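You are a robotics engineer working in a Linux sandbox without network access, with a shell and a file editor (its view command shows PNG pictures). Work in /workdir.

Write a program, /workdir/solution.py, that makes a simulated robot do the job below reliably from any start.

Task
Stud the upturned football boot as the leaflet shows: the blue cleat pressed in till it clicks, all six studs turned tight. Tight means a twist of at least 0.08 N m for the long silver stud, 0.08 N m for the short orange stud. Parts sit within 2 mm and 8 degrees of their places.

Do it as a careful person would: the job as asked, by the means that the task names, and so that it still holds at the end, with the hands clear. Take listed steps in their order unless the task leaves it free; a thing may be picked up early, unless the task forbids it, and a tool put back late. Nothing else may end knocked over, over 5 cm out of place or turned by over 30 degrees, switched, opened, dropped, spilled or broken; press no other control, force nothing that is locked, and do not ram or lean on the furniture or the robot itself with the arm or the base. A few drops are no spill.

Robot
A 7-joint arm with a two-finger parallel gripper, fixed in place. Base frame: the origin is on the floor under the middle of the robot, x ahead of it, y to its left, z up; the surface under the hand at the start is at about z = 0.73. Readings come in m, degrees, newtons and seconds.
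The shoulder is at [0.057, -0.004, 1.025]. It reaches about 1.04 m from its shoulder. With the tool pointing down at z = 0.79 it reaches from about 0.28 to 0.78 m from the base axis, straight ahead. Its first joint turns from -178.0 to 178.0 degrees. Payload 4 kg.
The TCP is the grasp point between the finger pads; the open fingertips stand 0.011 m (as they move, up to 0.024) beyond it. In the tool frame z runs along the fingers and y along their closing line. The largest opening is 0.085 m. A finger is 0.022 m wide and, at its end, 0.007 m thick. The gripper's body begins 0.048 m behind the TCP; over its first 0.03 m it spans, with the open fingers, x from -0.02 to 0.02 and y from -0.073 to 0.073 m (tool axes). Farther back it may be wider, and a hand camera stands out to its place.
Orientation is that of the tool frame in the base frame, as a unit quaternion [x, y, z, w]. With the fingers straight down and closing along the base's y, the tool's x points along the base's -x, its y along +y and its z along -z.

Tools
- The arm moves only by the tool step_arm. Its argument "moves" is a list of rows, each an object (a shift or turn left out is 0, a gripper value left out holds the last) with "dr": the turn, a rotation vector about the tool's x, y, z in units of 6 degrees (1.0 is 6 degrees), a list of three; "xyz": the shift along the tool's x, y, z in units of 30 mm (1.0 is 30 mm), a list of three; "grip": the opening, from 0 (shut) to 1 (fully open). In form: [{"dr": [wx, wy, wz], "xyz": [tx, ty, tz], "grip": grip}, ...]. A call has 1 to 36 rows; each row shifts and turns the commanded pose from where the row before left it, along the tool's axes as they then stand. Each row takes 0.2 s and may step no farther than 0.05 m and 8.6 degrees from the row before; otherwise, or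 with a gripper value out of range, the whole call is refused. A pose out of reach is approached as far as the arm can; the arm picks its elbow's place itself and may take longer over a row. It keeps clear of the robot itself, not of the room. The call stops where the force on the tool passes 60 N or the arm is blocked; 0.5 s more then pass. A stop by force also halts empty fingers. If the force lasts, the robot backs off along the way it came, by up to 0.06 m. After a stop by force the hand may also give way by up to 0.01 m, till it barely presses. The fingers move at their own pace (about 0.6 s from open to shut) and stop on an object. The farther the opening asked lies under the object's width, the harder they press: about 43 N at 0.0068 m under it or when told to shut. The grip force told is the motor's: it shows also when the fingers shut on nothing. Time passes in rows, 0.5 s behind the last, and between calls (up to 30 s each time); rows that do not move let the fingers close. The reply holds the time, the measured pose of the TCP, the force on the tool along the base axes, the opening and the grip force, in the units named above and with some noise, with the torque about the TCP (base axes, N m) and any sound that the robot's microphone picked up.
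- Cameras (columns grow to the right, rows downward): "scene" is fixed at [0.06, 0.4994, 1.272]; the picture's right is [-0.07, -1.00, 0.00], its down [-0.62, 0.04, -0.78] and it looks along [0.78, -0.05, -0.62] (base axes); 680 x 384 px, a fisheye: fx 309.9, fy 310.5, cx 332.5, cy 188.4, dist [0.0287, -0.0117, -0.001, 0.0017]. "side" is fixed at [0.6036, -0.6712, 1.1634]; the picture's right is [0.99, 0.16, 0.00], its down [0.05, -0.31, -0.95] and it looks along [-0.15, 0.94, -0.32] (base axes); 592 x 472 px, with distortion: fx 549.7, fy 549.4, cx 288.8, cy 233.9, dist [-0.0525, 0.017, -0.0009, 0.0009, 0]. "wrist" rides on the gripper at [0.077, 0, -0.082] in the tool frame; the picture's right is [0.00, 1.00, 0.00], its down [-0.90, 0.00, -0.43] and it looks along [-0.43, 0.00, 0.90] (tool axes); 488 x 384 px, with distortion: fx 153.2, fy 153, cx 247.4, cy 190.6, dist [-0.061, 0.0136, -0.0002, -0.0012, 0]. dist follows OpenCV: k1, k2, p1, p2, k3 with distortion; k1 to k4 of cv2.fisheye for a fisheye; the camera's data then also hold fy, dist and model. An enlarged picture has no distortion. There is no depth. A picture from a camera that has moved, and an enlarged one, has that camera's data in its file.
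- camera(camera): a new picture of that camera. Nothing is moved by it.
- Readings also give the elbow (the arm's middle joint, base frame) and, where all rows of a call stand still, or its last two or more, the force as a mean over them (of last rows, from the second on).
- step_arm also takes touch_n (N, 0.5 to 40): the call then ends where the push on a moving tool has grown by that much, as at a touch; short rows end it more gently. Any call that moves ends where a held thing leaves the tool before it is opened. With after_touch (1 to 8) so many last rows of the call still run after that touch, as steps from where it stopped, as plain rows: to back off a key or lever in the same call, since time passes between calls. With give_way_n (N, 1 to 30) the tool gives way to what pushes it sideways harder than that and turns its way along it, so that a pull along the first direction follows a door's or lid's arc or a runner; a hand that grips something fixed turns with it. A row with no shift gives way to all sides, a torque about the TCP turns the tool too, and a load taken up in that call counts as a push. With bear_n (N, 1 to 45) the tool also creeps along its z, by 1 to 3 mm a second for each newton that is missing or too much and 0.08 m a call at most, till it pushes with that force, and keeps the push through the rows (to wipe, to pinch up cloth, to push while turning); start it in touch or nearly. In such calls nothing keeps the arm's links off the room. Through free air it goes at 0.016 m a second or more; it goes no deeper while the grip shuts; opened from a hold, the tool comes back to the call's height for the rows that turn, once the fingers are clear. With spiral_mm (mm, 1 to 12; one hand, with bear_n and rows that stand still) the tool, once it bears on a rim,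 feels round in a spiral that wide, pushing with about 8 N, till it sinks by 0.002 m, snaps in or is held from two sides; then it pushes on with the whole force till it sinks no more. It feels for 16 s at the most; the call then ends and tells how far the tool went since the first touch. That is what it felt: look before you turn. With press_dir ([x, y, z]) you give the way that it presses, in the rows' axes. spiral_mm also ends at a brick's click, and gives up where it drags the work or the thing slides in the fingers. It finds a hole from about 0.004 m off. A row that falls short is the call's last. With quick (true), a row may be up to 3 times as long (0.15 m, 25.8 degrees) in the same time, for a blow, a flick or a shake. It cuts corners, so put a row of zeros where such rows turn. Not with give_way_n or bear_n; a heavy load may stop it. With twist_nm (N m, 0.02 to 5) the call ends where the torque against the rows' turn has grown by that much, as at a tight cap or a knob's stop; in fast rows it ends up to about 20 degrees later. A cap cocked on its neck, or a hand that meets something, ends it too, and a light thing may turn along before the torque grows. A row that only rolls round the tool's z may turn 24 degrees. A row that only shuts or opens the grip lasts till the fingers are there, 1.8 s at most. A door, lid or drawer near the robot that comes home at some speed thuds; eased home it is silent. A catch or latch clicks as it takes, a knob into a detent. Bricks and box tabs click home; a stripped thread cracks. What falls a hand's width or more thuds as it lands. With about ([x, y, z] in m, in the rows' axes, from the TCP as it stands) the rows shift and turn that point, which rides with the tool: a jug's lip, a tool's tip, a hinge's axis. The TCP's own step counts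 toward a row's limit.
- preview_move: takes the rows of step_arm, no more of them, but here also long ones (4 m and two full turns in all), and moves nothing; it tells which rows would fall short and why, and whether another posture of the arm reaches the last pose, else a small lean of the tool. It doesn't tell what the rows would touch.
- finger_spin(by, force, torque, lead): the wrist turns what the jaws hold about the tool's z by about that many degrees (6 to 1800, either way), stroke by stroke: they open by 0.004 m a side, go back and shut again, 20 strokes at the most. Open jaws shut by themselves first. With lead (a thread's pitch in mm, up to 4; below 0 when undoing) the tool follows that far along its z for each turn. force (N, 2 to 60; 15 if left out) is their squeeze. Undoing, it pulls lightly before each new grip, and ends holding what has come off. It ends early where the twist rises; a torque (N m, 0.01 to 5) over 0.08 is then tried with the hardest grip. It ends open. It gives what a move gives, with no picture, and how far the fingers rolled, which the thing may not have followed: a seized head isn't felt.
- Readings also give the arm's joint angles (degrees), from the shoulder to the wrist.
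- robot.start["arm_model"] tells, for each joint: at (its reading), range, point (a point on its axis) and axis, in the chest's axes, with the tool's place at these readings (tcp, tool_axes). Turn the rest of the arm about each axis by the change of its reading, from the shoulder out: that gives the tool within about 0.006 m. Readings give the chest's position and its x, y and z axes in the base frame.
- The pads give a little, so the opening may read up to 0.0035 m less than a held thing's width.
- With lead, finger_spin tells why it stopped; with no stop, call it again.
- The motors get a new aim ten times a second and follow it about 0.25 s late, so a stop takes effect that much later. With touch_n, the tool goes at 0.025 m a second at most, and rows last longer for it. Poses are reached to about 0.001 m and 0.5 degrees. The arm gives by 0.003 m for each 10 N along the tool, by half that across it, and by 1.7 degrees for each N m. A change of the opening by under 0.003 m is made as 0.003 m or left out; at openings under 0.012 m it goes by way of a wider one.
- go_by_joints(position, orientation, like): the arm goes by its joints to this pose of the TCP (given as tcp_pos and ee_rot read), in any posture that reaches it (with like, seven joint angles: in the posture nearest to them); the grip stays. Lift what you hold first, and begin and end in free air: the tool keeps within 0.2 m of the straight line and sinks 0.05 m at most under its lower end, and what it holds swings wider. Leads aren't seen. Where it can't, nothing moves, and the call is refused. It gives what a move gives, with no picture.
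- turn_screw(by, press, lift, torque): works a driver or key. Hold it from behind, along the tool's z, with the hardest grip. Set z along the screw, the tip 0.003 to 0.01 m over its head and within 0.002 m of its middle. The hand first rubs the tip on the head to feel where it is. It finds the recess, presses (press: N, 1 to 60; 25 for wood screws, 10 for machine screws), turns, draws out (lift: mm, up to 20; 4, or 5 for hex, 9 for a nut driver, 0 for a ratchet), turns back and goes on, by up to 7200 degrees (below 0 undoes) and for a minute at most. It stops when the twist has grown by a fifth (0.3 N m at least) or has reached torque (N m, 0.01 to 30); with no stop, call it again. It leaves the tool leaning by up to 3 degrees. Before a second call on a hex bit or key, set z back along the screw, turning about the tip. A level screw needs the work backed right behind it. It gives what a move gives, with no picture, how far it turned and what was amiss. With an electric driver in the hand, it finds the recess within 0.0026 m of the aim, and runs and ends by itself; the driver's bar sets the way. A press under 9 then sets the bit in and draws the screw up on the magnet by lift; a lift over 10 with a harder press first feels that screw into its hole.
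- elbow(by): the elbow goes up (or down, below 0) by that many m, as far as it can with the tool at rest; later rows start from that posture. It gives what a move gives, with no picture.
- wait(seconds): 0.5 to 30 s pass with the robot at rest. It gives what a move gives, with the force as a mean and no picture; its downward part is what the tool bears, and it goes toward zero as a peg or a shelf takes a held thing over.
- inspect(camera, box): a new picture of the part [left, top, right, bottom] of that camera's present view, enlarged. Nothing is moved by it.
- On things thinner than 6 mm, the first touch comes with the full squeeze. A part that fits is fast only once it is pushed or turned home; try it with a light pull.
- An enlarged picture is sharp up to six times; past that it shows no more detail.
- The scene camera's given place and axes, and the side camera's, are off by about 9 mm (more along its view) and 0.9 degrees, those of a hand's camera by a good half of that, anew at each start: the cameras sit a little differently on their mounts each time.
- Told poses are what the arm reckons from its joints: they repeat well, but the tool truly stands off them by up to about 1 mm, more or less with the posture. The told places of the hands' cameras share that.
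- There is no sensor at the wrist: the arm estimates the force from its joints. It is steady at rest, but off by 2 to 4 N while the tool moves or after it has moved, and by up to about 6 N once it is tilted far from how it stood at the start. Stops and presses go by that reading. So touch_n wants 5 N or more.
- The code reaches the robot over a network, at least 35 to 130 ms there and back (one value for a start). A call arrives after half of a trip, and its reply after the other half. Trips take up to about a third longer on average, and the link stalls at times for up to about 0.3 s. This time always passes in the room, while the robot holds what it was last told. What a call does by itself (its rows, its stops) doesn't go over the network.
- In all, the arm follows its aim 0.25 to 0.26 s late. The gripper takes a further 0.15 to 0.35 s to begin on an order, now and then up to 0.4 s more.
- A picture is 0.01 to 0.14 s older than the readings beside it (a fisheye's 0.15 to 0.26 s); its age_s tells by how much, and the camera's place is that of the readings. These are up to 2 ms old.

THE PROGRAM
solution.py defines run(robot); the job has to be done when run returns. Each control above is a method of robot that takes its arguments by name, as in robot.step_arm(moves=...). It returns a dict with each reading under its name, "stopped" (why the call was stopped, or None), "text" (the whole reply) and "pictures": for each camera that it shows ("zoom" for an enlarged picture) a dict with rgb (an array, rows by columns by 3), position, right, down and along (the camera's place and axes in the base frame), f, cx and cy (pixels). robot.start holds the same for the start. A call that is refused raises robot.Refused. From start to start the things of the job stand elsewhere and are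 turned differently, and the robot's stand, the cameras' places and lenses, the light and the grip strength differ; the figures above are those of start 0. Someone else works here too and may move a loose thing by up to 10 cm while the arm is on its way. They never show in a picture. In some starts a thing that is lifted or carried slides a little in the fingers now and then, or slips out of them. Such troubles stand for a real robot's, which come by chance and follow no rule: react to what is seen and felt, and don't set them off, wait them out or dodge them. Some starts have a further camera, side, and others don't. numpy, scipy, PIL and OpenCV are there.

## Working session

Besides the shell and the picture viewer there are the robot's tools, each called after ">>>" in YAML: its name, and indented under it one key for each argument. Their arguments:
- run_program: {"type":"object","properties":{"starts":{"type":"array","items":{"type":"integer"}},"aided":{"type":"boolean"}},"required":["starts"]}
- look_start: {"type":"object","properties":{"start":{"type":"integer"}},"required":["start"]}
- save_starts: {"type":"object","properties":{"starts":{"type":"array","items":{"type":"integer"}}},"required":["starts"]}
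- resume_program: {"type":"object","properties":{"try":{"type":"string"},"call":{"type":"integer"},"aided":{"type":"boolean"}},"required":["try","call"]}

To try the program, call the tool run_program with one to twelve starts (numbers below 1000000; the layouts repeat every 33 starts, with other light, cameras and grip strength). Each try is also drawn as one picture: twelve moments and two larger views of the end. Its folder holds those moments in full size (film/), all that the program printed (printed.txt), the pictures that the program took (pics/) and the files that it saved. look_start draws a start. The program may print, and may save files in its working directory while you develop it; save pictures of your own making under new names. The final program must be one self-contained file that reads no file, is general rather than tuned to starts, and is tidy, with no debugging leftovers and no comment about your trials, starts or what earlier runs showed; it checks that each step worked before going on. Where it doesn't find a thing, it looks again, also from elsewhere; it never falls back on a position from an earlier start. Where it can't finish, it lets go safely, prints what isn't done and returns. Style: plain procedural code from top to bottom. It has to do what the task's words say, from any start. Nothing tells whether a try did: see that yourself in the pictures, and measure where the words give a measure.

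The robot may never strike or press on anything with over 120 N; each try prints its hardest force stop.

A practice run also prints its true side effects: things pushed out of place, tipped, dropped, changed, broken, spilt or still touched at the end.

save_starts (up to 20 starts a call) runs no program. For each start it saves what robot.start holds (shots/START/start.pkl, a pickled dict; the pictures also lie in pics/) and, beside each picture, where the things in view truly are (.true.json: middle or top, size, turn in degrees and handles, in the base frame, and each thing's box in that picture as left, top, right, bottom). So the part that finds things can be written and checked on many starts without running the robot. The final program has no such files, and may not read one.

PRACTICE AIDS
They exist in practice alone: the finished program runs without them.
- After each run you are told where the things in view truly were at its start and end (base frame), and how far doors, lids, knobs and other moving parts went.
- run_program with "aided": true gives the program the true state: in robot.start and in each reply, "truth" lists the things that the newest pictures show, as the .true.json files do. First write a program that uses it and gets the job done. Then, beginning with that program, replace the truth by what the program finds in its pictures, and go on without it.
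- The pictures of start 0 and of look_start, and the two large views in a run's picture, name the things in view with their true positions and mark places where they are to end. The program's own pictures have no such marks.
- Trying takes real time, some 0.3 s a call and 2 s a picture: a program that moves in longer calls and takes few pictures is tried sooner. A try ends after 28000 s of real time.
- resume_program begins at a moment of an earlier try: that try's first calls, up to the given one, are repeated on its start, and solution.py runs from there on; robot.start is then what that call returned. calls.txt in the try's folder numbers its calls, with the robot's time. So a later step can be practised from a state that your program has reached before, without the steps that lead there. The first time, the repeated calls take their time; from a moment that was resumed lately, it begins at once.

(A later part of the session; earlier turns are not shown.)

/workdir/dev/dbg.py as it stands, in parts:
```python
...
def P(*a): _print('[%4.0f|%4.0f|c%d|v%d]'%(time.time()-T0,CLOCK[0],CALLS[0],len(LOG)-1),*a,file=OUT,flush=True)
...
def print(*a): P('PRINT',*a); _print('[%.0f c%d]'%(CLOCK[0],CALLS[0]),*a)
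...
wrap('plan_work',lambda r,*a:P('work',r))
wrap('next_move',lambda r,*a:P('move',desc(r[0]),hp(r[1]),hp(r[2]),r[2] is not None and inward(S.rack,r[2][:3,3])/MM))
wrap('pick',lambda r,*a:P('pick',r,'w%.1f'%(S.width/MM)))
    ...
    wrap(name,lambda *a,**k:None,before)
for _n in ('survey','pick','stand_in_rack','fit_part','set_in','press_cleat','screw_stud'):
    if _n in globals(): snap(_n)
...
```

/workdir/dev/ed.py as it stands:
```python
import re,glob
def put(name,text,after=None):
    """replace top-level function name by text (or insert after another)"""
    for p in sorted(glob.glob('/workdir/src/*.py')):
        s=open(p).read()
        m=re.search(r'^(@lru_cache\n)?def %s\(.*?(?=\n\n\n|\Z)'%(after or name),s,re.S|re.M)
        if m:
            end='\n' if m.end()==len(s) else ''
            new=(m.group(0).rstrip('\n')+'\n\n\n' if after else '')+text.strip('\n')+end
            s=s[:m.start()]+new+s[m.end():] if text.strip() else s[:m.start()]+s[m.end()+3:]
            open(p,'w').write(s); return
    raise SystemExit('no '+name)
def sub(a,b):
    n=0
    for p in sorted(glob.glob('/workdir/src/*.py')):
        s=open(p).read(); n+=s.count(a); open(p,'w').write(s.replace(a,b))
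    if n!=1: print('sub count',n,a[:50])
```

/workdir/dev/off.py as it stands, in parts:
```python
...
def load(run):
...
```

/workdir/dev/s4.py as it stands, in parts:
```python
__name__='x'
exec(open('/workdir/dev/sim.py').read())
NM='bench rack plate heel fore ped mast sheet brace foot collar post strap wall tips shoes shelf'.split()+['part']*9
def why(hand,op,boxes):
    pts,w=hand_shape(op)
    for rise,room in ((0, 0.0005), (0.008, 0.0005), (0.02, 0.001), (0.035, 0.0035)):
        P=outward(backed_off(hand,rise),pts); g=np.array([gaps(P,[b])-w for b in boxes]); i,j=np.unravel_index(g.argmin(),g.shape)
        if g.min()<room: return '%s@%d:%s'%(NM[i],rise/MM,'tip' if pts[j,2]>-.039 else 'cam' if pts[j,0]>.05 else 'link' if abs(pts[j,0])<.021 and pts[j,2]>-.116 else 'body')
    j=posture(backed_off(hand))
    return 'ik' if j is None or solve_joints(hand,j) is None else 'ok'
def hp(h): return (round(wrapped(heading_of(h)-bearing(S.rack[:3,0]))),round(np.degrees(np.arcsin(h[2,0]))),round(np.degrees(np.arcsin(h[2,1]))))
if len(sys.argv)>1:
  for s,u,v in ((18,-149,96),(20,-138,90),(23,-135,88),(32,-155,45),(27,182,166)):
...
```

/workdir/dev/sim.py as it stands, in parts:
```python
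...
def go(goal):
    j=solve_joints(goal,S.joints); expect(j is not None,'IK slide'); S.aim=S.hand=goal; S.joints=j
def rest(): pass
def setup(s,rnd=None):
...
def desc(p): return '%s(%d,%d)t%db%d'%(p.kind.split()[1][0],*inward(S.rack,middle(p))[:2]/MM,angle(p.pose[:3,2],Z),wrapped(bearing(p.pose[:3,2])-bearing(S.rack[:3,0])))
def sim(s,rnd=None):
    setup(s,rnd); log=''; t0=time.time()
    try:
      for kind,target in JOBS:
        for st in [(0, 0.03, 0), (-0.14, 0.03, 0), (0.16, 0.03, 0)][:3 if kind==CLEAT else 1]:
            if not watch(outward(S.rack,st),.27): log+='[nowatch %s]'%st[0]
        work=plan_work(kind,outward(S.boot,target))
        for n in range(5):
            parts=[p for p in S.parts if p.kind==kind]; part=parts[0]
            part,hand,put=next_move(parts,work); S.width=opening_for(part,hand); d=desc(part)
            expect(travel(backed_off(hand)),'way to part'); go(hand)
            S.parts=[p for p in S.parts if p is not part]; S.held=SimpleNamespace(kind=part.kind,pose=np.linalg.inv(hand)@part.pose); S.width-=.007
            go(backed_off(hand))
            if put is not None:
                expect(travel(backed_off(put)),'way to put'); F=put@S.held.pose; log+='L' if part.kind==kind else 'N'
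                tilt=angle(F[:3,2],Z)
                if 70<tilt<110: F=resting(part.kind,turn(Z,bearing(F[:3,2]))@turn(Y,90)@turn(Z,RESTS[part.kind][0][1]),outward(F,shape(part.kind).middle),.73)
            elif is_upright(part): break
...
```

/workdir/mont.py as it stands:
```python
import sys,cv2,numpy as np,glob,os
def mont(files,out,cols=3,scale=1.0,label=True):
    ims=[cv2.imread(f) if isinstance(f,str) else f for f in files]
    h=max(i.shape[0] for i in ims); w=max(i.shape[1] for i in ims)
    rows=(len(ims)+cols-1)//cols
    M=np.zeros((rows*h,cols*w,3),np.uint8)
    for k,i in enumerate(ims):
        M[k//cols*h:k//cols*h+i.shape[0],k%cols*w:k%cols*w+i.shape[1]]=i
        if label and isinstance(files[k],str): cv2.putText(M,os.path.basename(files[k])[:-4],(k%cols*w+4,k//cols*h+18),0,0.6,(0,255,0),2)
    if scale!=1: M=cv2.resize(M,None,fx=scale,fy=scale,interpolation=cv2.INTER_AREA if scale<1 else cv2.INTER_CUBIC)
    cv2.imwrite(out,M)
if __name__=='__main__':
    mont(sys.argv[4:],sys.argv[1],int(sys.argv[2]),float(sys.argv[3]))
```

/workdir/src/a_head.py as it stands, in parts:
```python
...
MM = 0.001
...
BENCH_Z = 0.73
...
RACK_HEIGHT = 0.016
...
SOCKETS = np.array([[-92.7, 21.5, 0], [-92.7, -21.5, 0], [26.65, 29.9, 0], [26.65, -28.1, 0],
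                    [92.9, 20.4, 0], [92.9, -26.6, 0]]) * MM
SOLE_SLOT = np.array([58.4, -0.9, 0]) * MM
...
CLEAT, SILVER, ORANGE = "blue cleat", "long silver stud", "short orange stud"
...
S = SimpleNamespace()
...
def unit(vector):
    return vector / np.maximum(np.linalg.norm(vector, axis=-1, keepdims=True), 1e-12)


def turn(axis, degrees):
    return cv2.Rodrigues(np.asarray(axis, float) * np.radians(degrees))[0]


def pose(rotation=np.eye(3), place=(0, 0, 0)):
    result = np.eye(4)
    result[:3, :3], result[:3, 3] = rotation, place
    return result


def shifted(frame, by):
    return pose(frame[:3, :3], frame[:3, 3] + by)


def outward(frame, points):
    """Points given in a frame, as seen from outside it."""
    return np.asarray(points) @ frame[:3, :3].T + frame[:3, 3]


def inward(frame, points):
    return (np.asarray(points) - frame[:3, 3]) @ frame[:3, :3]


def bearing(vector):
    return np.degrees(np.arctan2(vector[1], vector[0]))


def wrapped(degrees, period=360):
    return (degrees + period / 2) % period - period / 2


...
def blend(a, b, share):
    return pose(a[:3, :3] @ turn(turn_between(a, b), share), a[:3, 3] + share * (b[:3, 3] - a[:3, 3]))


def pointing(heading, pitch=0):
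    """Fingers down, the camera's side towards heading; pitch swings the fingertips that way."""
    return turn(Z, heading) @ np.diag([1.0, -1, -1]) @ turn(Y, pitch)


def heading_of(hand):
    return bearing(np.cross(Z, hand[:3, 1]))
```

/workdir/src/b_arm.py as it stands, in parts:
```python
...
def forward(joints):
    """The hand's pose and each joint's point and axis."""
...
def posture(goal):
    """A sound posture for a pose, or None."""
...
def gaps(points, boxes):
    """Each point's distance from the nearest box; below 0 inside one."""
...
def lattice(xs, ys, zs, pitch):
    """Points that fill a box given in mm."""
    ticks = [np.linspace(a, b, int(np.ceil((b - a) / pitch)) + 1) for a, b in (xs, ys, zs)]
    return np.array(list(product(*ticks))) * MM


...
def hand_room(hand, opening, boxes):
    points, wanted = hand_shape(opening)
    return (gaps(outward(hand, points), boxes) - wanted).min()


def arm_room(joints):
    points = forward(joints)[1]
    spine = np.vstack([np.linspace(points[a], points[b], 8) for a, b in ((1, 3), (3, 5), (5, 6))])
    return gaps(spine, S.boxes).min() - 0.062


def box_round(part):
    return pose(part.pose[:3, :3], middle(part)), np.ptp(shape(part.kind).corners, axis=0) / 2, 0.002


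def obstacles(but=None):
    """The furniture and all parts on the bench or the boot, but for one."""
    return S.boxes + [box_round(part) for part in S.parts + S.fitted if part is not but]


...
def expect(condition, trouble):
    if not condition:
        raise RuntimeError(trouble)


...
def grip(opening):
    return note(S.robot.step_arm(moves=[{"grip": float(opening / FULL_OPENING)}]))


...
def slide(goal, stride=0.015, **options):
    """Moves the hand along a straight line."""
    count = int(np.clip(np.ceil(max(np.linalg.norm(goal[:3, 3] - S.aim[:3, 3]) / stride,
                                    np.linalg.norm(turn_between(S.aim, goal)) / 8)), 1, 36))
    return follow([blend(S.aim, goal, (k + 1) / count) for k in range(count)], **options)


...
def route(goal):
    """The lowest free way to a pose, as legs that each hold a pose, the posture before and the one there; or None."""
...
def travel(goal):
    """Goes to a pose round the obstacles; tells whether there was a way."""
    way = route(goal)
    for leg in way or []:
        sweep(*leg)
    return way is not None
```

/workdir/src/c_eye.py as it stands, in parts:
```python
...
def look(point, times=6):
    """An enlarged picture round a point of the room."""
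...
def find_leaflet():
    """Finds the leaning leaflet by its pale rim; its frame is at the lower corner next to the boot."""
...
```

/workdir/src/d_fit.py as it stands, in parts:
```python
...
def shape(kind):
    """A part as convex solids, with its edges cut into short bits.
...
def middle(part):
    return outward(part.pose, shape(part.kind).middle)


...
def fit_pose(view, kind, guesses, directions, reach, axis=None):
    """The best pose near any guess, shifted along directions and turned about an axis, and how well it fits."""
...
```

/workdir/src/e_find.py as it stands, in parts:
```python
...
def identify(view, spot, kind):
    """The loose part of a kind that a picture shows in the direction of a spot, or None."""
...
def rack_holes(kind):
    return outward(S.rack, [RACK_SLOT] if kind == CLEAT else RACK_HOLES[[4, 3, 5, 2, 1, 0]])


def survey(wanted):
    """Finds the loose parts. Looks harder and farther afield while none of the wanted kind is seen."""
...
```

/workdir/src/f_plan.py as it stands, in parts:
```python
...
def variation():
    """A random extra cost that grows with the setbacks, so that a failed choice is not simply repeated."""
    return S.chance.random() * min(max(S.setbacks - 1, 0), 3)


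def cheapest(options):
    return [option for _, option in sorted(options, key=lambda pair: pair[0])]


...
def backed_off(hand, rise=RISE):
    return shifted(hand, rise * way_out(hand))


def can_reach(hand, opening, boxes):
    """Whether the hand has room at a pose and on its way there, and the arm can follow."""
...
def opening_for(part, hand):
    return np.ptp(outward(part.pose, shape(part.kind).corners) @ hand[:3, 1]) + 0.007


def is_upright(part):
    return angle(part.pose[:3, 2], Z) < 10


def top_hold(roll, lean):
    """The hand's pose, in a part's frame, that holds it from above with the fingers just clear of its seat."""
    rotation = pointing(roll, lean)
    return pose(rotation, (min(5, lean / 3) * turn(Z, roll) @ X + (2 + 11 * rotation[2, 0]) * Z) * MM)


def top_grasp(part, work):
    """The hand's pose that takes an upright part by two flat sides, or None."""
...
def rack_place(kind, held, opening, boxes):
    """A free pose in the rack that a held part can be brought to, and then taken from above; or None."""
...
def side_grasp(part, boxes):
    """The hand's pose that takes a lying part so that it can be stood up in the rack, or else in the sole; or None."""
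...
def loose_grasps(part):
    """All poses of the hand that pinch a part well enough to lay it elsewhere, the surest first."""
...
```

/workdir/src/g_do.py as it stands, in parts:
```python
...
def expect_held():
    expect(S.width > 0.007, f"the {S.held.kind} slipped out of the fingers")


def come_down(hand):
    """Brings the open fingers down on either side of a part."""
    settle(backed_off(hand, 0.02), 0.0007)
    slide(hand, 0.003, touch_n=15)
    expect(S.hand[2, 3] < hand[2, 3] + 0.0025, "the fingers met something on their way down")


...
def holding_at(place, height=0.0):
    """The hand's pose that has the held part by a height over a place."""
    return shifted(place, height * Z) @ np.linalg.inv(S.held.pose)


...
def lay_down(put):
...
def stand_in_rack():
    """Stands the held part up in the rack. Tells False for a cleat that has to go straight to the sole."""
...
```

```bash
cd /workdir && python3 - <<'EOF'
import sys; sys.path.insert(0,'/workdir/dev')
from ed import put,sub
sub("(82, 85, 90, 60), (6, 4, 3, 2), (0, 4))","(82, 90, 60), (6, 4, 3, 1.8), (0, 3.5))")
EOF
OMP_NUM_THREADS=1 python3 dev/s6.py | tail -36; cat > dev/s7.py <<'EOF'
exec(open('/workdir/dev/s4.py').read())
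for s in (5,24):
    print(sim(s)); print(inward(S.rack,S.hand[:3,3])/MM,hp(S.hand),S.joints.round())
    if s==24:
        g=holding_at(rack_place(CLEAT,S.held.pose,S.width+.005,obstacles()),.026); print(hp(g),posture(g).round(),hand_room(S.hand,S.width,obstacles()),[desc(p) for p in S.parts])
EOF
OMP_NUM_THREADS=1 python3 dev/s7.py
```

```text
18 o(-149,96)t90b-17 2594 2 16
   1.3 (20, 12, 0, 0, 0.23) (3, 0, -12) sheet@35:tip
   1.3 (200, -12, 0, 0, 0.23) (-177, 0, 12) sheet@35:tip
   0.4 (200, -6, 0, 0, 0.14) (-177, 0, 6) heel@0:link
   0.4 (20, 6, 0, 0, 0.14) (3, 0, -6) heel@0:link
   -0.2 (20, 12, 8, 7.5, 0.23) (3, 8, -12) sheet@0:link
   -0.2 (200, -12, -8, -7.5, 0.23) (-177, -8, 12) sheet@0:link
   -1.1 (210, -12, 0, -7.5, 0.23) (-167, 0, 12) plate@0:tip
   -1.1 (110, 6, 48, 7.5, 0.11) (93, 48, -6) sheet@0:tip
20 s(-138,90)t104b74 2978 2 36
   1.5 (290, 12, 0, -7.5, 0.34) (4, 0, -12) sheet@35:link
   1.5 (110, -12, 0, 7.5, 0.34) (-176, 0, 12) sheet@35:link
   0.2 (20, 0, 56, 7.5, 0.13) (94, 56, 0) rack@0:body
   -0.2 (290, 6, 0, -7.5, 0.26) (4, 0, -6) heel@0:link
   -0.2 (110, -6, 0, 7.5, 0.26) (-176, 0, 6) heel@0:link
   -0.6 (120, -12, 0, 0, 0.43) (-166, 0, 12) plate@0:tip
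   -0.6 (50, -6, 48, 7.5, 0.49) (124, 48, 6) plate@0:tip
   -0.8 (50, -6, 40, 7.5, 0.49) (124, 40, 6) plate@0:tip
23 s(-135,88)t90b25 2466 4 38
   2.6 (170, -12, 0, 7.5, 0.35) (-165, 0, 12) ok
   2.6 (170, -6, 0, 7.5, 0.29) (-165, 0, 6) sheet@35:link
   2.5 (90, -6, 48, 7.5, 0.01) (115, 48, 6) ok
   1.0 (80, 6, 48, 7.5, 0.04) (105, 48, -6) ok
   0.2 (90, 0, 48, 7.5, 0.0) (115, 48, 0) plate@0:tip
   0.1 (90, 0, 40, 7.5, 0.0) (115, 40, 0) plate@0:tip
   0.1 (270, 0, -40, -7.5, 0.0) (-65, -40, 0) plate@0:tip
   -0.1 (350, 12, 8, 7.5, 0.35) (15, 8, -12) plate@0:tip
32 s(-149,85)t90b52 2466 0 9
   -0.7 (320, 12, 0, 7.5, 0.28) (12, 0, -12) plate@0:tip
   -0.7 (140, -12, 0, -7.5, 0.28) (-168, 0, 12) plate@0:tip
   -1.5 (100, 0, 56, 7.5, 0.04) (152, 56, 0) plate@0:tip
   -1.6 (90, 0, 56, 7.5, 0.0) (142, 56, 0) sheet@0:tip
   -1.8 (290, 12, 8, 7.5, 0.2) (-18, 8, -12) heel@0:link
   -1.9 (90, -6, 56, 7.5, 0.01) (142, 56, 6) sheet@0:tip
   -1.9 (250, 6, -8, 7.5, 0.16) (-58, -8, -6) part@0:tip
   -1.9 (310, 12, 0, 7.5, 0.46) (2, 0, -12) heel@0:link
5 LLD/10 FAIL slot c(215,38)t90b-100 want c(215,38)t90b-100 19s
[213.23  28.99  22.2 ] (-100, -8, 0) [ -18.   74.   -0.   23.   -6.   78. -126.]
24 L FAIL way to rack c(179,39)t90b45 want c(179,39)t90b45 4s
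[185.53  44.53  20.85] (45, 0, 0) [-8. 75. -0. 21. -0. 84.  8.]
(90, 90, 0) [-36.  83.   4.  77.  81. -90. -21.] 0.03284622494663627 ['s(-219,-12)t90b-118', 's(-3,-42)t90b-73', 'o(91,0)t0b45', 'o(-141,52)t90b-55', 'o(-103,81)t90b-45', 'o(-155,87)t90b-131']
```

```bash
cd /workdir && python3 - <<'EOF'
import sys; sys.path.insert(0,'/workdir/dev')
from ed import put,sub
put('hand_shape','''
def hand_shape(opening):
    """Points on the hand at an opening, and the room that each wants round it."""
    key = round(opening / MM)
    if key not in S.hand_shapes:
        y = key / 2
        end = np.sqrt(57.5 ** 2 - (y - 5.5) ** 2) - 57.4
        finger = [(lattice((-11, 11), (y, y + 7), (end - 18, 0), 4), 0.5),
                  (lattice((-7, 7), (y + 7, y + 12), (end - 20, end - 4), 5), 0.5),
                  (lattice((-11, 11), (y, y + 14), (end - 39, end - 18), 8), 1.5),
                  (lattice((-19, 19), (y, y + 15), (end - 58, end - 39), 12), 2),
                  (lattice((-14, 14), (y + 15, y + 31), (end - 58, end - 44), 12), 2),
                  (lattice((-20, 20), (0, 24 + 0.6 * y), (-125, -58), 14), 2.5),
                  (lattice((-9, 9), (30, 50 + 0.55 * y), (-80, -63), 14), 2),
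                  (lattice((-14, 14), (30, 61 + 0.3 * y), (-112, -80), 14), 2.5)]
        ring = np.array([turn(Z, a) @ X for a in range(0, 360, 20)])
        pieces = finger + [(points * [1, -1, 1], room) for points, room in finger] + [
            (np.vstack([(ring * (39 if z > -160 else 46) + z * Z) * MM for z in range(-118, -300, -18)]), 4),
            (lattice((-56, -30), (-17, 17), (-145, -100), 15), 4),                  # box opposite the camera
            (lattice((66, 103), (-15, 15), (-138, -98), 15), 5),                    # camera
            (lattice((40, 66), (-8, 8), (-150, -120), 15), 5),                      # its bracket
            (lattice((40, 80), (-46, 46), (-192, -162), 16), 4)]                    # housing on the wrist
        S.hand_shapes[key] = (np.vstack([points for points, _ in pieces]),
                              np.concatenate([np.full(len(points), room * MM) for points, room in pieces]))
    return S.hand_shapes[key]
''')
sub('''        opening = opening_for(part, hand)
        if can_reach(hand, opening, boxes) and place_for(
                part.kind, np.linalg.inv(hand) @ part.pose, opening, boxes) is not None:
''','''        opening, held_high = opening_for(part, hand), np.linalg.inv(hand) @ part.pose @ pose(place=0.0012 * Z)
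        if can_reach(hand, opening, boxes) and place_for(part.kind, held_high, opening, boxes) is not None:
''')
EOF
OMP_NUM_THREADS=1 python3 dev/s6.py | grep -A4 '^[0-9]'; cat > dev/s7.py <<'EOF'
exec(open('/workdir/dev/s4.py').read())
print(sim(24))
g=holding_at(rack_place(CLEAT,S.held.pose,S.width+.005,obstacles()),.026)
_s=swing_is_clear
def swing_is_clear(a,b,boxes):
    r=_s(a,b,boxes)
    if not r:
        H=[forward(j)[0] for j in np.linspace(a,b,30)]
        print(a.round(),b.round(),'room %.0f arm %.0f v %.0f'%(min(hand_room(h,S.width,boxes) for h in H)/MM,min(map(arm_room,np.linspace(a,b,30)))/MM,min(inward(S.rack,h[:3,3])[1] for h in H)/MM))
    return r
_j=solve_joints
def solve_joints(g,j):
    r=_j(g,j)
    if r is None: print('ik',(inward(S.rack,g[:3,3])/MM).round(),hp(g))
    return r
route(g)
setup(14); t=outward(S.boot,SOCKETS[0])
for lean in (20,30,35):
    print(lean,[(h,round(hand_room(H,.025,S.boxes[5:])/MM),round(np.linalg.norm(outward(backed_off(H), -S.arm.hand_length * Z) - S.arm.shoulder)/MM)) for h in range(0,200,20) for H in [pose(S.boot[:3,:3],t)@top_hold(h,lean)]])
EOF
OMP_NUM_THREADS=1 python3 dev/s7.py
```

```text
2 s(-137,43)t90b31 2564 60 173
   11.0 (220, -6, 0, -7.5, 0.24) (-109, 0, 6) ik
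   8.9 (220, -6, 0, 0, 0.24) (-109, 0, 6) ik
   8.0 (210, -6, 0, -7.5, 0.4) (-119, 0, 6) ik
   6.9 (230, -6, 0, -7.5, 0.43) (-99, 0, 6) sheet@20:link
--
18 o(-149,96)t90b-17 2696 4 40
   2.8 (20, 12, 0, 0, 0.23) (3, 0, -12) ok
   2.8 (200, -12, 0, 0, 0.23) (-177, 0, 12) ok
   1.9 (200, -6, 0, 0, 0.14) (-177, 0, 6) heel@35:link
   1.9 (20, 6, 0, 0, 0.14) (3, 0, -6) heel@35:link
--
20 s(-138,90)t104b74 3084 13 82
   3.9 (20, 0, 48, 7.5, 0.13) (94, 48, 0) ik
   3.5 (20, 0, 56, 7.5, 0.13) (94, 56, 0) ik
   3.0 (20, 6, 48, 7.5, 0.34) (94, 48, -6) ok
   2.9 (10, 6, 56, 7.5, 0.25) (84, 56, -6) ik
--
23 s(-135,88)t90b25 2564 21 78
   5.0 (80, -6, 48, 7.5, 0.04) (105, 48, 6) ik
   3.0 (80, 0, 48, 7.5, 0.04) (105, 48, 0) ik
   2.9 (70, 6, 48, 7.5, 0.16) (95, 48, -6) ik
   2.6 (170, -12, 0, 7.5, 0.35) (-165, 0, 12) ok
--
32 s(-149,85)t90b52 2564 0 15
   -0.4 (310, 12, 0, 7.5, 0.46) (2, 0, -12) heel@0:link
   -0.4 (130, -12, 0, -7.5, 0.46) (-178, 0, 12) heel@0:link
   -0.6 (290, 12, 8, 7.5, 0.2) (-18, 8, -12) part@0:tip
   -0.7 (320, 12, 0, 7.5, 0.28) (12, 0, -12) plate@0:tip
24 L FAIL way to rack c(179,39)t90b45 want c(179,39)t90b45 5s
[-8. 75. -0. 21. -0. 84.  8.] [-36.  83.   4.  77.  81. -90. -21.] room -50 arm -9 v -41
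[-8. 75. -0. 21. -0. 84.  8.] [  1.  54.   1. 110. -27. -40.  43.] room -27 arm -26 v 24
[  4.  54.   4.  81.  44.  28. -41.] [  1.  54.   1. 110. -27. -40.  43.] room -23 arm 2 v 24
[-8. 74. -0. 17. -0. 89.  8.] [-36.  81.   4.  79.  81. -90. -21.] room -43 arm -13 v -45
[-8. 74. -0. 17. -0. 89.  8.] [  1.  51.   1. 110. -29. -37.  45.] room -27 arm -25 v 24
[  4.  51.   3.  80.  40.  31. -37.] [  1.  51.   1. 110. -29. -37.  45.] room -16 arm 9 v 24
[-9. 71. -0. 25. -0. 85.  9.] [-36.  81.   4.  79.  81. -90. -21.] room -40 arm 0 v -53
[-9. 71. -0. 25. -0. 85.  9.] [  1.  51.   1. 111. -27. -38.  44.] room -27 arm -11 v 17
[  3.  50.   3.  82.  41.  30. -37.] [  1.  51.   1. 111. -27. -38.  44.] room -11 arm 19 v 17
[-12.  64.  -0.  39.  -0.  76.  12.] [-38.  80.   4.  79.  83. -91. -21.] room -11 arm 40 v -91
[-12.  64.  -0.  39.  -0.  76.  12.] [ -3.  50.   1. 116. -22. -41.  40.] room 2 arm 39 v -15
[-12.  64.  -0.  39.  -0.  76.  12.] [  1.  47.   4.  89.  45.  25. -39.] room 43 arm 87 v -47
[-9. 70. -0. 16. -0. 93.  9.] [-36.  74.   3.  83.  82. -90. -23.] room -20 arm 7 v -61
[-9. 70. -0. 16. -0. 93.  9.] [  1.  44.   1. 112. -32. -32.  49.] room -22 arm 23 v 17
[  3.  46.   2.  80.  36.  35. -30.] [  1.  44.   1. 112. -32. -32.  49.] room -13 arm 50 v 17
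ik [186.  45. 159.] (45, 0, 0)
ik [186.  45. 159.] (45, 0, 0)
ik [186.  45. 159.] (45, 0, 0)
ik [186.  30. 159.] (45, 0, 0)
ik [186.  30. 159.] (45, 0, 0)
ik [186.  30. 159.] (45, 0, 0)
ik [186.  30. 224.] (45, 0, 0)
ik [186.  30. 224.] (45, 0, 0)
ik [186.  30. 224.] (45, 0, 0)
ik [186.  20. 304.] (45, 0, 0)
ik [186.  20. 304.] (45, 0, 0)
ik [186.  20. 304.] (45, 0, 0)
20 [(0, -10, 703), (20, -9, 667), (40, -8, 637), (60, -7, 618), (80, -8, 582), (100, -6, 616), (120, 5, 653), (140, -5, 687), (160, -6, 726), (180, -10, 763)]
30 [(0, -10, 694), (20, -9, 637), (40, -8, 590), (60, -8, 561), (80, -8, 517), (100, -1, 575), (120, 7, 616), (140, -2, 669), (160, -2, 727), (180, -3, 782)]
35 [(0, -12, 690), (20, -10, 624), (40, -8, 568), (60, -8, 533), (80, -7, 511), (100, 2, 550), (120, 11, 599), (140, 6, 662), (160, 8, 728), (180, 6, 791)]
```

```bash
cd /workdir && cat > /tmp/e8.py <<'EOF'
import sys; sys.path.insert(0,'/workdir/dev')
from ed import put,sub
sub("from itertools import product\n","from heapq import heappop, heappush\nfrom itertools import product\n")
put('swing_is_clear','''
def swing_length(first, last):
    """About how far the hand's outermost point goes between two postures."""
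    return np.linalg.norm(np.radians(last - first) * [0.8, 0.8, 0.6, 0.6, 0.35, 0.35, 0.12], axis=-1)


def swing_is_clear(first, last, boxes):
    """Whether the way between two postures is free, and keeps a carried part over the bench."""
    front = min(-0.025, inward(S.rack, forward(first)[0][:3, 3])[1] - 0.015)
    share, room, length = 0, 0.008, swing_length(first, last) + 1e-6
    while (share := share + np.clip(room, 0.008, 0.05) / length) < 1:
        joints = first + share * (last - first)
        hand = forward(joints)[0]
        room = hand_room(hand, S.width, boxes)
        if room < np.clip(0.1 * min(share, 1 - share) * length, 0.002, 0.008) or arm_room(joints) < 0:
            return False
        if S.held is not None:
            place = outward(hand, middle(S.held))
            if gaps([place], boxes)[0] < 0.017 or inward(S.rack, place)[1] < front:
                return False
    return True
''')
put('route','''
def stops_between(goal, last, boxes):
    """Free poses, with their postures, at several heights over the way from the hand to a pose."""
    stops = []
    for share, level, v in product(np.linspace(0, 1, 5), (0.07, 0.12, 0.175, 0.24, 0.32), (None, -0.015, 0.03, 0.08)):
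        guess, place = S.joints + share * (last - S.joints), inward(S.rack, blend(S.aim, goal, share)[:3, 3])
        stop = pose(forward(guess)[0][:3, :3], outward(S.rack, [place[0], v or place[1], level - RACK_HEIGHT]))
        if hand_room(stop, S.width, boxes) > 0.01:
            stops.append((stop, solve_joints(stop, guess)))
    return [stop for stop in stops if stop[1] is not None]


def route(goal):
    """A short, low and free way to a pose, or None. Each leg holds a pose, the posture before and the one there."""
    last, boxes = posture(goal), obstacles()
    if last is None or hand_room(goal, S.width, boxes) < 0.002:
        return None
    if swing_is_clear(S.joints, last, boxes):
        return [(goal, S.joints, last)]
    poses, postures = map(np.array, zip((S.aim, S.joints), *stops_between(goal, last, boxes), (goal, last)))
    costs = swing_length(postures[:, None], postures) + 0.1 + (poses[:, 2, 3] - BENCH_Z) * (S.held is not None)
    np.fill_diagonal(costs, 0)
    queue, reached = [(0, 0, [0, 0])], set()
    while queue:
        _, cost, way = heappop(queue)
        if way[-1] in reached or not swing_is_clear(*postures[way[-2:]], boxes):
            continue
        if way[-1] == len(poses) - 1:
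            return [(poses[b], postures[a], postures[b]) for a, b in zip(way[1:], way[2:])]
        reached.add(way[-1])
        for stop, more in enumerate(costs[way[-1]]):
            heappush(queue, (cost + more + 1.5 * costs[stop, -1], cost + more, way + [stop]))
    return None
''')
sub("min(5, lean / 3)","min(lean / 3, 2 + lean / 7)")
sub("for lean in (0, 10, 15, 20, 25, 30):","for lean in (0, 10, 15, 20, 25, 30, 35, 40):")
sub("outward(backed_off(hand), -S.arm.hand_length * Z)","outward(backed_off(hand, 0.025), -S.arm.hand_length * Z)")
sub("for depth in np.arange(deepest, 0.0015, -0.0025):","for depth in np.arange(deepest, 0.002, -0.0025) if skew < 0.25 else []:")
put('pushing','''
def raking_pose(part, rotation, way, height):
    """The hand's pose that has the fingertips, at a height over the part's ground, just behind it along a way."""
    corners, points = outward(part.pose, shape(part.kind).corners), hand_shape(RAKE_OPENING)[0] @ rotation.T
    lowest = points[points[:, 2] < points[:, 2].min() + 0.003]
    hand = pose(rotation, np.r_[(middle(part) - lowest.mean(0))[:2], corners[:, 2].min() + height - points[:, 2].min()])
    while hand_room(hand, RAKE_OPENING, [box_round(part)]) < 0.001:
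        hand = shifted(hand, -0.002 * unit(way))
    return hand


def raking(part):
    """The hand's poses from and to which the nearly shut fingers push a part out of a tight place, or None."""
    boxes, corners, options = obstacles(part), outward(part.pose, shape(part.kind).corners), []
    for direction, length in product(range(0, 360, 15), (0.025, 0.04, 0.06)):
        way = length * turn(Z, direction) @ X
        before, after = (np.minimum(gaps(place + np.outer([0, 0.11], Z), boxes[1:]), [0.025, 0.08]).sum()
                         for place in (middle(part), middle(part) + way))
        if (after > before + 0.008 and inward(S.rack, middle(part) + way)[1] > -0.03
                and all(gaps(corners + share * way + 0.002 * Z, boxes).min() > 0 for share in np.linspace(0.2, 1, 5))):
            options += [(-1000 * after + 100 * length + pitch / 10 + 1000 * height + 5 * variation(),
                         (pointing(direction + heading, pitch), way, height))
                        for heading, pitch, height in product((180, 165, 195, 0, 90, 270), range(0, 61, 10), (0.003, 0.0115))
                        if height < np.ptp(corners[:, 2]) - 0.003]
    for rotation, way, height in cheapest(options):
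        hand = raking_pose(part, rotation, way, height)
        if all(can_reach(shifted(hand, share * way), RAKE_OPENING, boxes) for share in (0, 1.1, 0.3, 0.7)):
            return hand, shifted(hand, 1.1 * way)
    return None
''',after='relaying')
sub("GOOD_FIT = 0.75\n","RAKE_OPENING = 0.004\nGOOD_FIT = 0.75\n")
put('next_move','''
def next_move(parts, work):
    """What to do next to get one of some parts: a deed, the part for it, and the hand's first and last pose."""
    for part in sorted(parts, key=lambda part: not is_upright(part)):
        hand = top_grasp(part, work) if is_upright(part) else side_grasp(part, obstacles(part))
        if hand is not None:
            return "take", part, hand, None
    neighbours = cheapest([(np.linalg.norm(middle(part) - middle(parts[0])), part)
                           for part in S.parts if part.kind != parts[0].kind])
    for group, (deed, plan) in product([parts] + [[part] for part in neighbours], (("relay", relaying), ("rake", raking))):
        for part in group:
            poses = plan(part)
            if poses is not None:
                return (deed, part, *poses)
    raise RuntimeError(f"the hand cannot get at a {parts[0].kind}")
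''')
put('pick','''
def come_to(part, hand, opening):
    """Brings the fingers down at a part, after a last close look. Tells False if it lies otherwise than was thought."""
    grip(opening)
    expect(travel(backed_off(hand)), f"there is no way to the {part.kind}")
    rest()
    view = look(middle(part))
    seen = identify(view, middle(part), part.kind)
    expect(seen is not None, f"the {part.kind} is no longer where it was")
    frame, score = fit_pose(view, part.kind, [part.pose], [X, Y], 0.002, Z)
    if seen.score > score + 0.1:
        part.pose = seen.pose
        return False
    come_down(frame @ np.linalg.inv(part.pose) @ hand)
    part.pose = frame
    return True


def pick(part):
    """Takes the part that is between the fingers, and lifts it."""
    grip(0)
    expect(S.width > 0.007, f"the fingers missed the {part.kind}")
    S.parts = [other for other in S.parts if other is not part]
    S.held = SimpleNamespace(kind=part.kind, pose=np.linalg.inv(S.hand) @ part.pose)
    slide(backed_off(S.aim), 0.006)
    expect_held()


def rake(part, first, last):
    grip(RAKE_OPENING)
    expect(travel(backed_off(first)), f"there is no way to the {part.kind}")
    come_down(first)
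    slide(last, 0.004, touch_n=15)
    slide(backed_off(S.aim), 0.006)
''')
put('fetch','''
def fetch(kind, work):
    """Gets a part of a kind into the fingers so that it can be set into the sole."""
    survey(kind)
    for _ in range(8):
        parts = [part for part in S.parts if part.kind == kind]
        expect(parts, f"no loose {kind} was found")
        deed, part, first, last = next_move(parts, work)
        if deed == "rake":
            rake(part, first, last)
            survey(kind)
        elif come_to(part, first, opening_for(part, first)):
            pick(part)
            if deed == "relay":
                lay_down(last)
            elif is_upright(part) or not stand_in_rack():
                return
    raise RuntimeError(f"no {kind} could be stood up")
''')
sub("                survey(kind)\n                fetch(","                fetch(")
sub("    found = []\n    for number, station","    found = []\n    grip(0.025)\n    for number, station")
EOF
python3 /tmp/e8.py
python3 - <<'EOF'
s=open('/workdir/dev/sim.py').read()
s=s.replace("part,hand,put=next_move(parts,work); S.width=opening_for(part,hand); d=desc(part)","deed,part,hand,put=next_move(parts,work); S.width=opening_for(part,hand); d=desc(part)\n            if deed=='rake':\n                S.width=RAKE_OPENING; expect(travel(backed_off(hand)),'way to rake'); go(hand); go(put); go(backed_off(put)); part.pose=shifted(part.pose,(put-hand)[:3,3]/1.1); log+='R'+d+str(hp(hand))+desc(part); continue")
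s=s.replace("def sim(","def hp(h): return (round(wrapped(heading_of(h)-bearing(S.rack[:3,0]))),round(np.degrees(np.arcsin(h[2,0]))),round(np.degrees(np.arcsin(h[2,1]))))\ndef sim(")
open('/workdir/dev/sim.py','w').write(s)
s=open('/workdir/dev/dbg.py').read()
s=s.replace("P('move',desc(r[0]),hp(r[1]),hp(r[2]),r[2] is not None and inward(S.rack,r[2][:3,3])/MM)","P('move',r[0],desc(r[1]),hp(r[2]),hp(r[3]),r[3] is not None and inward(S.rack,r[3][:3,3])/MM)").replace("('survey','pick',","('survey','come_to','rake',")
open('/workdir/dev/dbg.py','w').write(s)
EOF
time OMP_NUM_THREADS=1 timeout 570 python3 dev/sim.py "[24,27,32,14,18,20,23,5,2,21,31,8,12]" | cut -c1-260
```

```text
24 LS/10 S/0' LS/0 /25' S/0 LS/20'  FAIL the hand cannot get at a short orange stud o(-155,87)t90b-131 want o(-155,87)t90b-131 64s
27 D/0 S/20' LS/10' S/25' S/0 LS/0' LS/0  67s
14 S/15  FAIL there is no room for the hand over the place of the long silver stud c(138,0)t0b45 want c(138,0)t0b45 8s
18 LS/10 S/0' LS/0 LS/25' LS/0 LS/20' LS/10'  75s
32 LD/0 LS/25' Rs(-149,85)t90b52(105, 40, 0)s(-149,45)t90b52LS/10' LS/25' LS/0 Ro(29,84)t90b56(60, 50, 0)o(0,32)t90b56LS/0' LS/0  119s
20 LS/0 S/0' Rs(-138,90)t104b74(120, 40, 0)s(-108,38)t104b74LS/0 S/0' S/0 LS/0' LS/0  73s
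5 LD/10 FAIL slot c(180,39)t90b-45 want c(180,39)t90b-45 5s
23 S/0 S/0' LS/0 S/0' S/0 LS/0' LS/0  52s
2 S/10 LS/0' LS/0 /25' LS/0 LS/20' LS/10'  76s
21 LS/10 S/0' S/0 LS/25' LS/0 LS/20' LS/10'  74s
31 S/0 LS/30' LS/0' S/0' S/0 S/0' LS/0  55s
8 LS/0 S/0' S/0 S/0' S/0 S/0 LS/0  51s
12 S/0 S/0' LS/0 S/0' S/0 LS/0 LS/0  56s
real	6m55.515s
user	12m49.580s
sys	0m0.213s
```

```bash
cd /workdir && cat > dev/s7.py <<'EOF'
exec(open('/workdir/dev/s4.py').read())
print(sim(5)); B=obstacles()
for hi in (0,.0012):
  for pl in (pose(S.rack[:3,:3],rack_holes(CLEAT)[0]),S.boot@pose(place=SOLE_SLOT)):
    for yaw in (0,180):
        H=[shifted(pl@pose(turn(Z,yaw)),h*Z)@np.linalg.inv(S.held.pose@pose(place=hi*Z)) for h in (.004,.026)]
        print(hi,hp(H[0]),[why(h,.03,B) for h in H],[round(hand_room(h,o,B)/MM,1) for h in H for o in (.0298,.0318)])
setup(14); t=outward(S.boot,SOCKETS[0])
for lean in (35,40,45):
    print(lean,[(h,round(hand_room(H,.025,S.boxes[5:])/MM),round(np.linalg.norm(outward(backed_off(H,.025), -S.arm.hand_length * Z) - S.arm.shoulder)/MM),posture(H) is not None) for h in range(80,180,10) for H in [pose(S.boot[:3,:3],t)@top_hold(h,lean)]])
setup(24); part=S.parts[-1]; S.parts=[part]; print(desc(part)); B=obstacles(part)
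C=collections.Counter()
_c=can_reach
def can_reach(h,o,b): C[why(h,o,b)]+=1; return _c(h,o,b)
print(raking(part),C)
R=sorted([(hand_room(h,opening_for(part,h),B[1:]),i,h) for i,h in enumerate(loose_grasps(part))],reverse=True)
for r,_,h in R[:5]: print('   %.1f'%(r/MM),hp(h),why(h,opening_for(part,h),B))
EOF
OMP_NUM_THREADS=1 python3 dev/s7.py; python3 mont.py v/a.png 2 1.5 shots/24/pics/000_side.png shots/14/pics/000_side.png; grep -o '"boot leaflet[^}]*' shots/24/pics/*.true.json | head -1
```

```text
5 LD/10 FAIL slot c(180,39)t90b-45 want c(180,39)t90b-45 5s
0 (-90, 90, 0) ['wall@0:body', 'wall@0:body'] [np.float64(-33.0), np.float64(-33.0), np.float64(-33.0), np.float64(-33.0)]
0 (90, 90, 0) ['part@0:link', 'ok'] [np.float64(-0.3), np.float64(0.7), np.float64(15.4), np.float64(15.5)]
0 (-90, 90, 0) ['wall@0:body', 'wall@0:body'] [np.float64(-69.1), np.float64(-69.1), np.float64(-69.1), np.float64(-69.1)]
0 (90, 90, 0) ['fore@0:link', 'ok'] [np.float64(-6.7), np.float64(-6.7), np.float64(14.3), np.float64(14.3)]
0.0012 (-90, 90, 0) ['wall@0:body', 'wall@0:body'] [np.float64(-33.0), np.float64(-33.0), np.float64(-33.0), np.float64(-33.0)]
0.0012 (90, 90, 0) ['part@0:link', 'ok'] [np.float64(-0.3), np.float64(0.6), np.float64(14.2), np.float64(14.3)]
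0.0012 (-90, 90, 0) ['wall@0:body', 'wall@0:body'] [np.float64(-69.1), np.float64(-69.1), np.float64(-69.1), np.float64(-69.1)]
0.0012 (90, 90, 0) ['fore@0:link', 'ok'] [np.float64(-7.9), np.float64(-7.9), np.float64(13.1), np.float64(13.1)]
35 [(80, -7, 517, True), (90, -8, 526, True), (100, 0, 551, True), (110, 5, 573, True), (120, 10, 599, True), (130, 6, 628, True), (140, 4, 660, True), (150, 7, 693, True), (160, 7, 725, True), (170, 8, 757, False)]
40 [(80, -7, 489, True), (90, -5, 500, True), (100, 3, 528, True), (110, 6, 553, True), (120, 12, 584, True), (130, 14, 617, True), (140, 15, 654, True), (150, 18, 690, True), (160, 18, 727, True), (170, 19, 762, False)]
45 [(80, -7, 463, True), (90, -3, 486, True), (100, 4, 507, True), (110, 7, 535, True), (120, 13, 570, True), (130, 20, 608, True), (140, 20, 648, True), (150, 20, 689, True), (160, 21, 729, True), (170, 23, 768, False)]
o(-155,87)t90b-131
None Counter({'heel@0:link': 325, 'sheet@0:link': 250, 'sheet@0:cam': 234, 'heel@0:body': 217, 'brace@0:body': 215, 'sheet@0:body': 140, 'wall@0:body': 136, 'brace@0:cam': 118, 'brace@0:link': 92, 'heel@0:cam': 65, 'collar@0:link': 38, 'sheet@0:tip': 14, 'fore@0:body': 3, 'strap@0:body': 1})
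   -0.1 (139, 56, -6) plate@0:tip
   -0.6 (149, 56, -6) sheet@0:tip
   -0.7 (149, 56, 0) foot@0:tip
   -1.1 (149, 48, 0) heel@0:link
   -1.1 (139, 56, -6) sheet@0:tip
```

View /workdir/v/a.png

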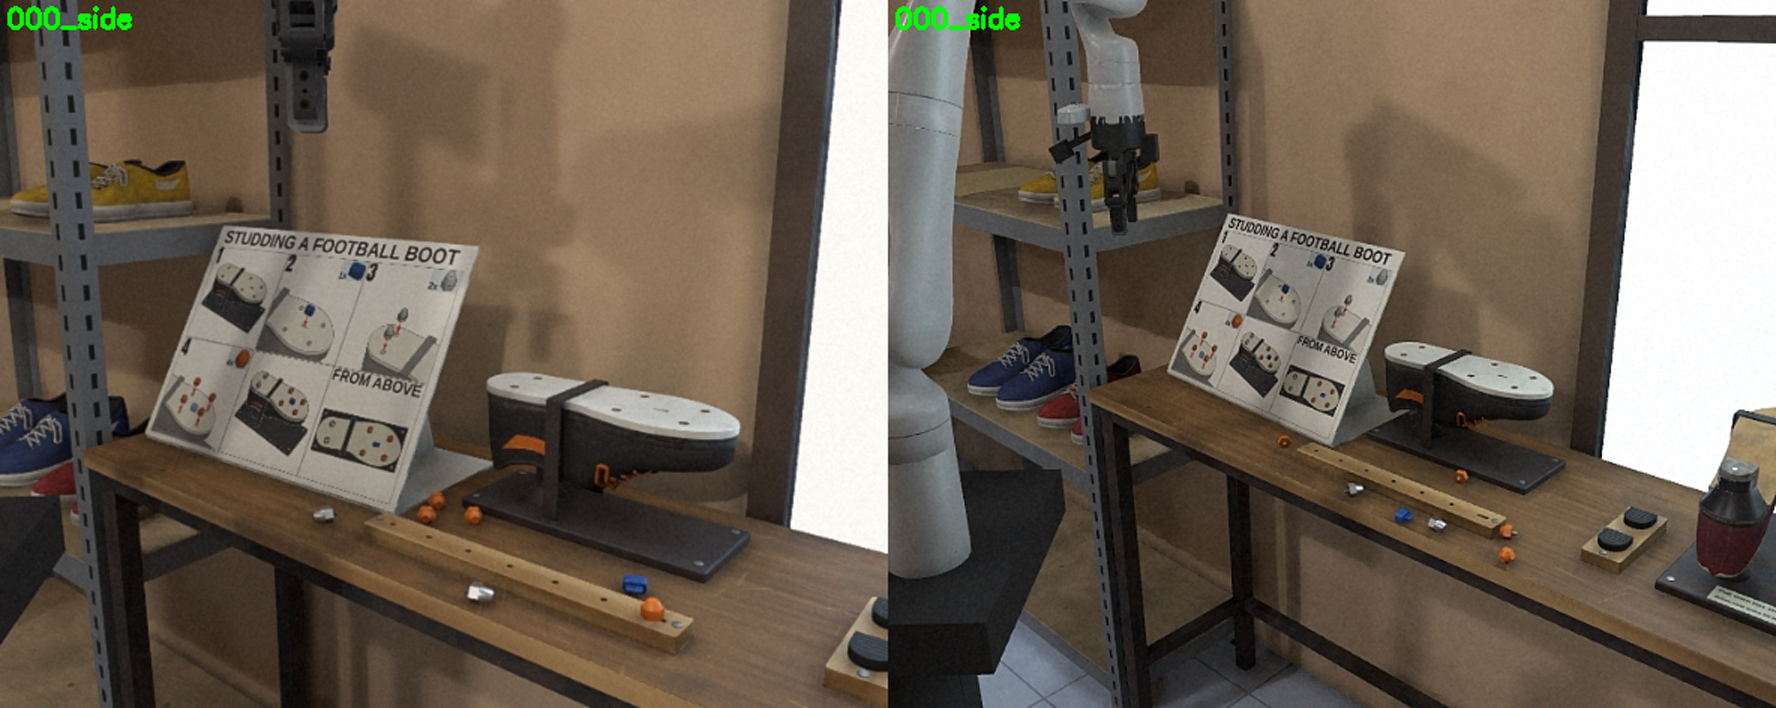

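```bash
cd /workdir && cat > dev/s7.py <<'EOF'
exec(open('/workdir/dev/s4.py').read())
setup(24); part=S.parts[-1]; S.parts=[part]; print(desc(part)); B=obstacles(part); R=[]; b0=bearing(S.rack[:3,0])
for d,h,p,t in product((-75,-60,-45,-30),range(100,171,10),(40,50,56,62,68),(-30,-15,0,15,30)):
    if abs(wrapped(h-180-d))>35: continue
    H=raking_pose(part,pointing(b0+h,p)@turn(Z,t),turn(Z,b0+d)@X,.003); R.append((round(hand_room(H,RAKE_OPENING,B[1:])/MM,1),d,h,p,t,why(H,RAKE_OPENING,B)))
for r in sorted(R,reverse=True)[:14]: print(r)
print([r for r in sorted(R,reverse=True) if r[4]==0][:6])
EOF
OMP_NUM_THREADS=1 python3 dev/s7.py; python3 - <<'EOF'
import json,glob
for s in (24,14,31,3,21):
    print(s,{(tuple(t['centre']),t['yaw']) for f in glob.glob(f'/workdir/shots/{s}/pics/*.true.json') for t in json.load(open(f))['things'] if 'leaf' in t['name']})
EOF
```

```text
o(-155,87)t90b-131
(np.float64(-3.6), -75, 140, 56, 15, 'collar@0:link')
(np.float64(-3.8), -75, 130, 56, 15, 'sheet@0:link')
(np.float64(-4.2), -75, 130, 50, 15, 'sheet@0:link')
(np.float64(-4.7), -60, 140, 56, 15, 'sheet@0:link')
(np.float64(-4.8), -75, 120, 50, -15, 'sheet@0:link')
(np.float64(-4.9), -75, 130, 50, 0, 'sheet@0:link')
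(np.float64(-5.7), -60, 140, 50, 15, 'sheet@0:link')
(np.float64(-5.8), -60, 100, 56, -30, 'sheet@0:link')
(np.float64(-6.1), -75, 140, 50, 15, 'collar@0:link')
(np.float64(-6.2), -45, 130, 62, 15, 'sheet@0:link')
(np.float64(-6.3), -60, 110, 50, -30, 'sheet@0:link')
(np.float64(-6.3), -75, 130, 62, 15, 'sheet@0:link')
(np.float64(-6.4), -75, 120, 50, 0, 'sheet@0:link')
(np.float64(-6.6), -30, 150, 56, 15, 'collar@0:link')
[(np.float64(-4.9), -75, 130, 50, 0, 'sheet@0:link'), (np.float64(-6.4), -75, 120, 50, 0, 'sheet@0:link'), (np.float64(-6.7), -45, 140, 50, 0, 'sheet@0:link'), (np.float64(-6.8), -60, 120, 56, 0, 'sheet@0:link'), (np.float64(-7.1), -60, 130, 50, 0, 'sheet@0:link'), (np.float64(-7.2), -45, 130, 62, 0, 'sheet@0:link')]
24 set()
14 {((0.471, 0.509, 0.863), -49.0)}
31 {((0.369, 0.481, 0.863), -43.0)}
3 set()
21 set()
```

```bash
cd /workdir && cat > dev/l2.py <<'EOF'
exec(open('/workdir/dev/off.py').read())
import re
for run in sys.argv[1:]:
    V=load(run); ids=[int(m) for m in re.findall(r'v(\d+)\] leaflet',open(f'runs/{run}/trace.txt').read())]
    for i in ids[:6]:
        look=lambda *a:V[i]; S.leaflet=None; sc=find_leaflet()
        print(run,i,'%.2f'%sc,S.leaflet is not None and ((inward(S.rack,S.leaflet[:3,3])/MM).round(),round(wrapped(bearing(S.leaflet[:3,0])-bearing(S.rack[:3,0])))),round(V[i].width/MM))
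EOF
OMP_NUM_THREADS=1 python3 dev/l2.py 019_start1 019_start6; grep -h leaflet runs/01[2-7]*/printed.txt runs/01[2-7]*/trace.txt 2>/dev/null | cut -c1-80 | head -30
```

```text
019_start1 11 0.89 (array([-173.,   66.,  -14.]), 1) 85
019_start1 23 0.66 (array([-176.,   69.,  -14.]), 1) 85
019_start1 48 0.66 (array([-173.,   66.,  -14.]), 0) 0
019_start1 68 0.66 (array([-176.,   69.,  -14.]), 1) 26
019_start1 88 0.68 (array([-173.,   66.,  -14.]), 0) 27
019_start1 112 0.68 (array([-173.,   66.,  -14.]), 0) 27
019_start6 11 0.93 (array([-161.,   48.,  -14.]), -2) 85
019_start6 23 0.72 (array([-164.,   51.,  -14.]), -1) 85
019_start6 47 0.72 (array([-164.,   51.,  -14.]), -1) 0
019_start6 63 0.72 (array([-164.,   51.,  -14.]), -1) 28
019_start6 89 0.72 (array([-164.,   51.,  -14.]), -1) 27
019_start6 109 0.72 (array([-164.,   51.,  -14.]), -1) 26
[  17|  16|c10|v5] leaflet 0.91 [-188.   60.  -14.]
[  57|  59|c34|v17] leaflet 0.80 [-188.   60.  -14.]
[ 329| 323|c138|v49] leaflet 0.79 [-188.   60.  -14.]
[ 695| 675|c312|v82] leaflet 0.73 [-188.   60.  -14.]
[  20|  16|c16|v11] leaflet 0.89 [-173.   66.  -14.]
[  57|  56|c40|v23] leaflet 0.79 [-170.   66.  -14.]
[ 130| 120|c79|v41] leaflet 0.78 [-170.   66.  -14.]
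[ 322| 304|c162|v66] leaflet 0.49 [-239.  141.  -14.]
[ 570| 516|c286|v94] leaflet 0.79 [-170.   66.  -14.]
[  18|  14|c16|v11] leaflet 0.92 [-161.   48.  -14.]
[  54|  53|c40|v23] leaflet 0.83 [-161.   48.  -14.]
[ 157| 142|c82|v39] leaflet 0.83 [-161.   48.  -14.]
[ 317| 280|c167|v61] leaflet 0.48 [-161.   51.  -14.]
[ 456| 402|c253|v83] leaflet 0.83 [-161.   48.  -14.]
[ 727| 683|c465|v99] leaflet 0.83 [-161.   48.  -14.]
[ 887| 866|c588|v121] leaflet 0.83 [-161.   48.  -14.]
```

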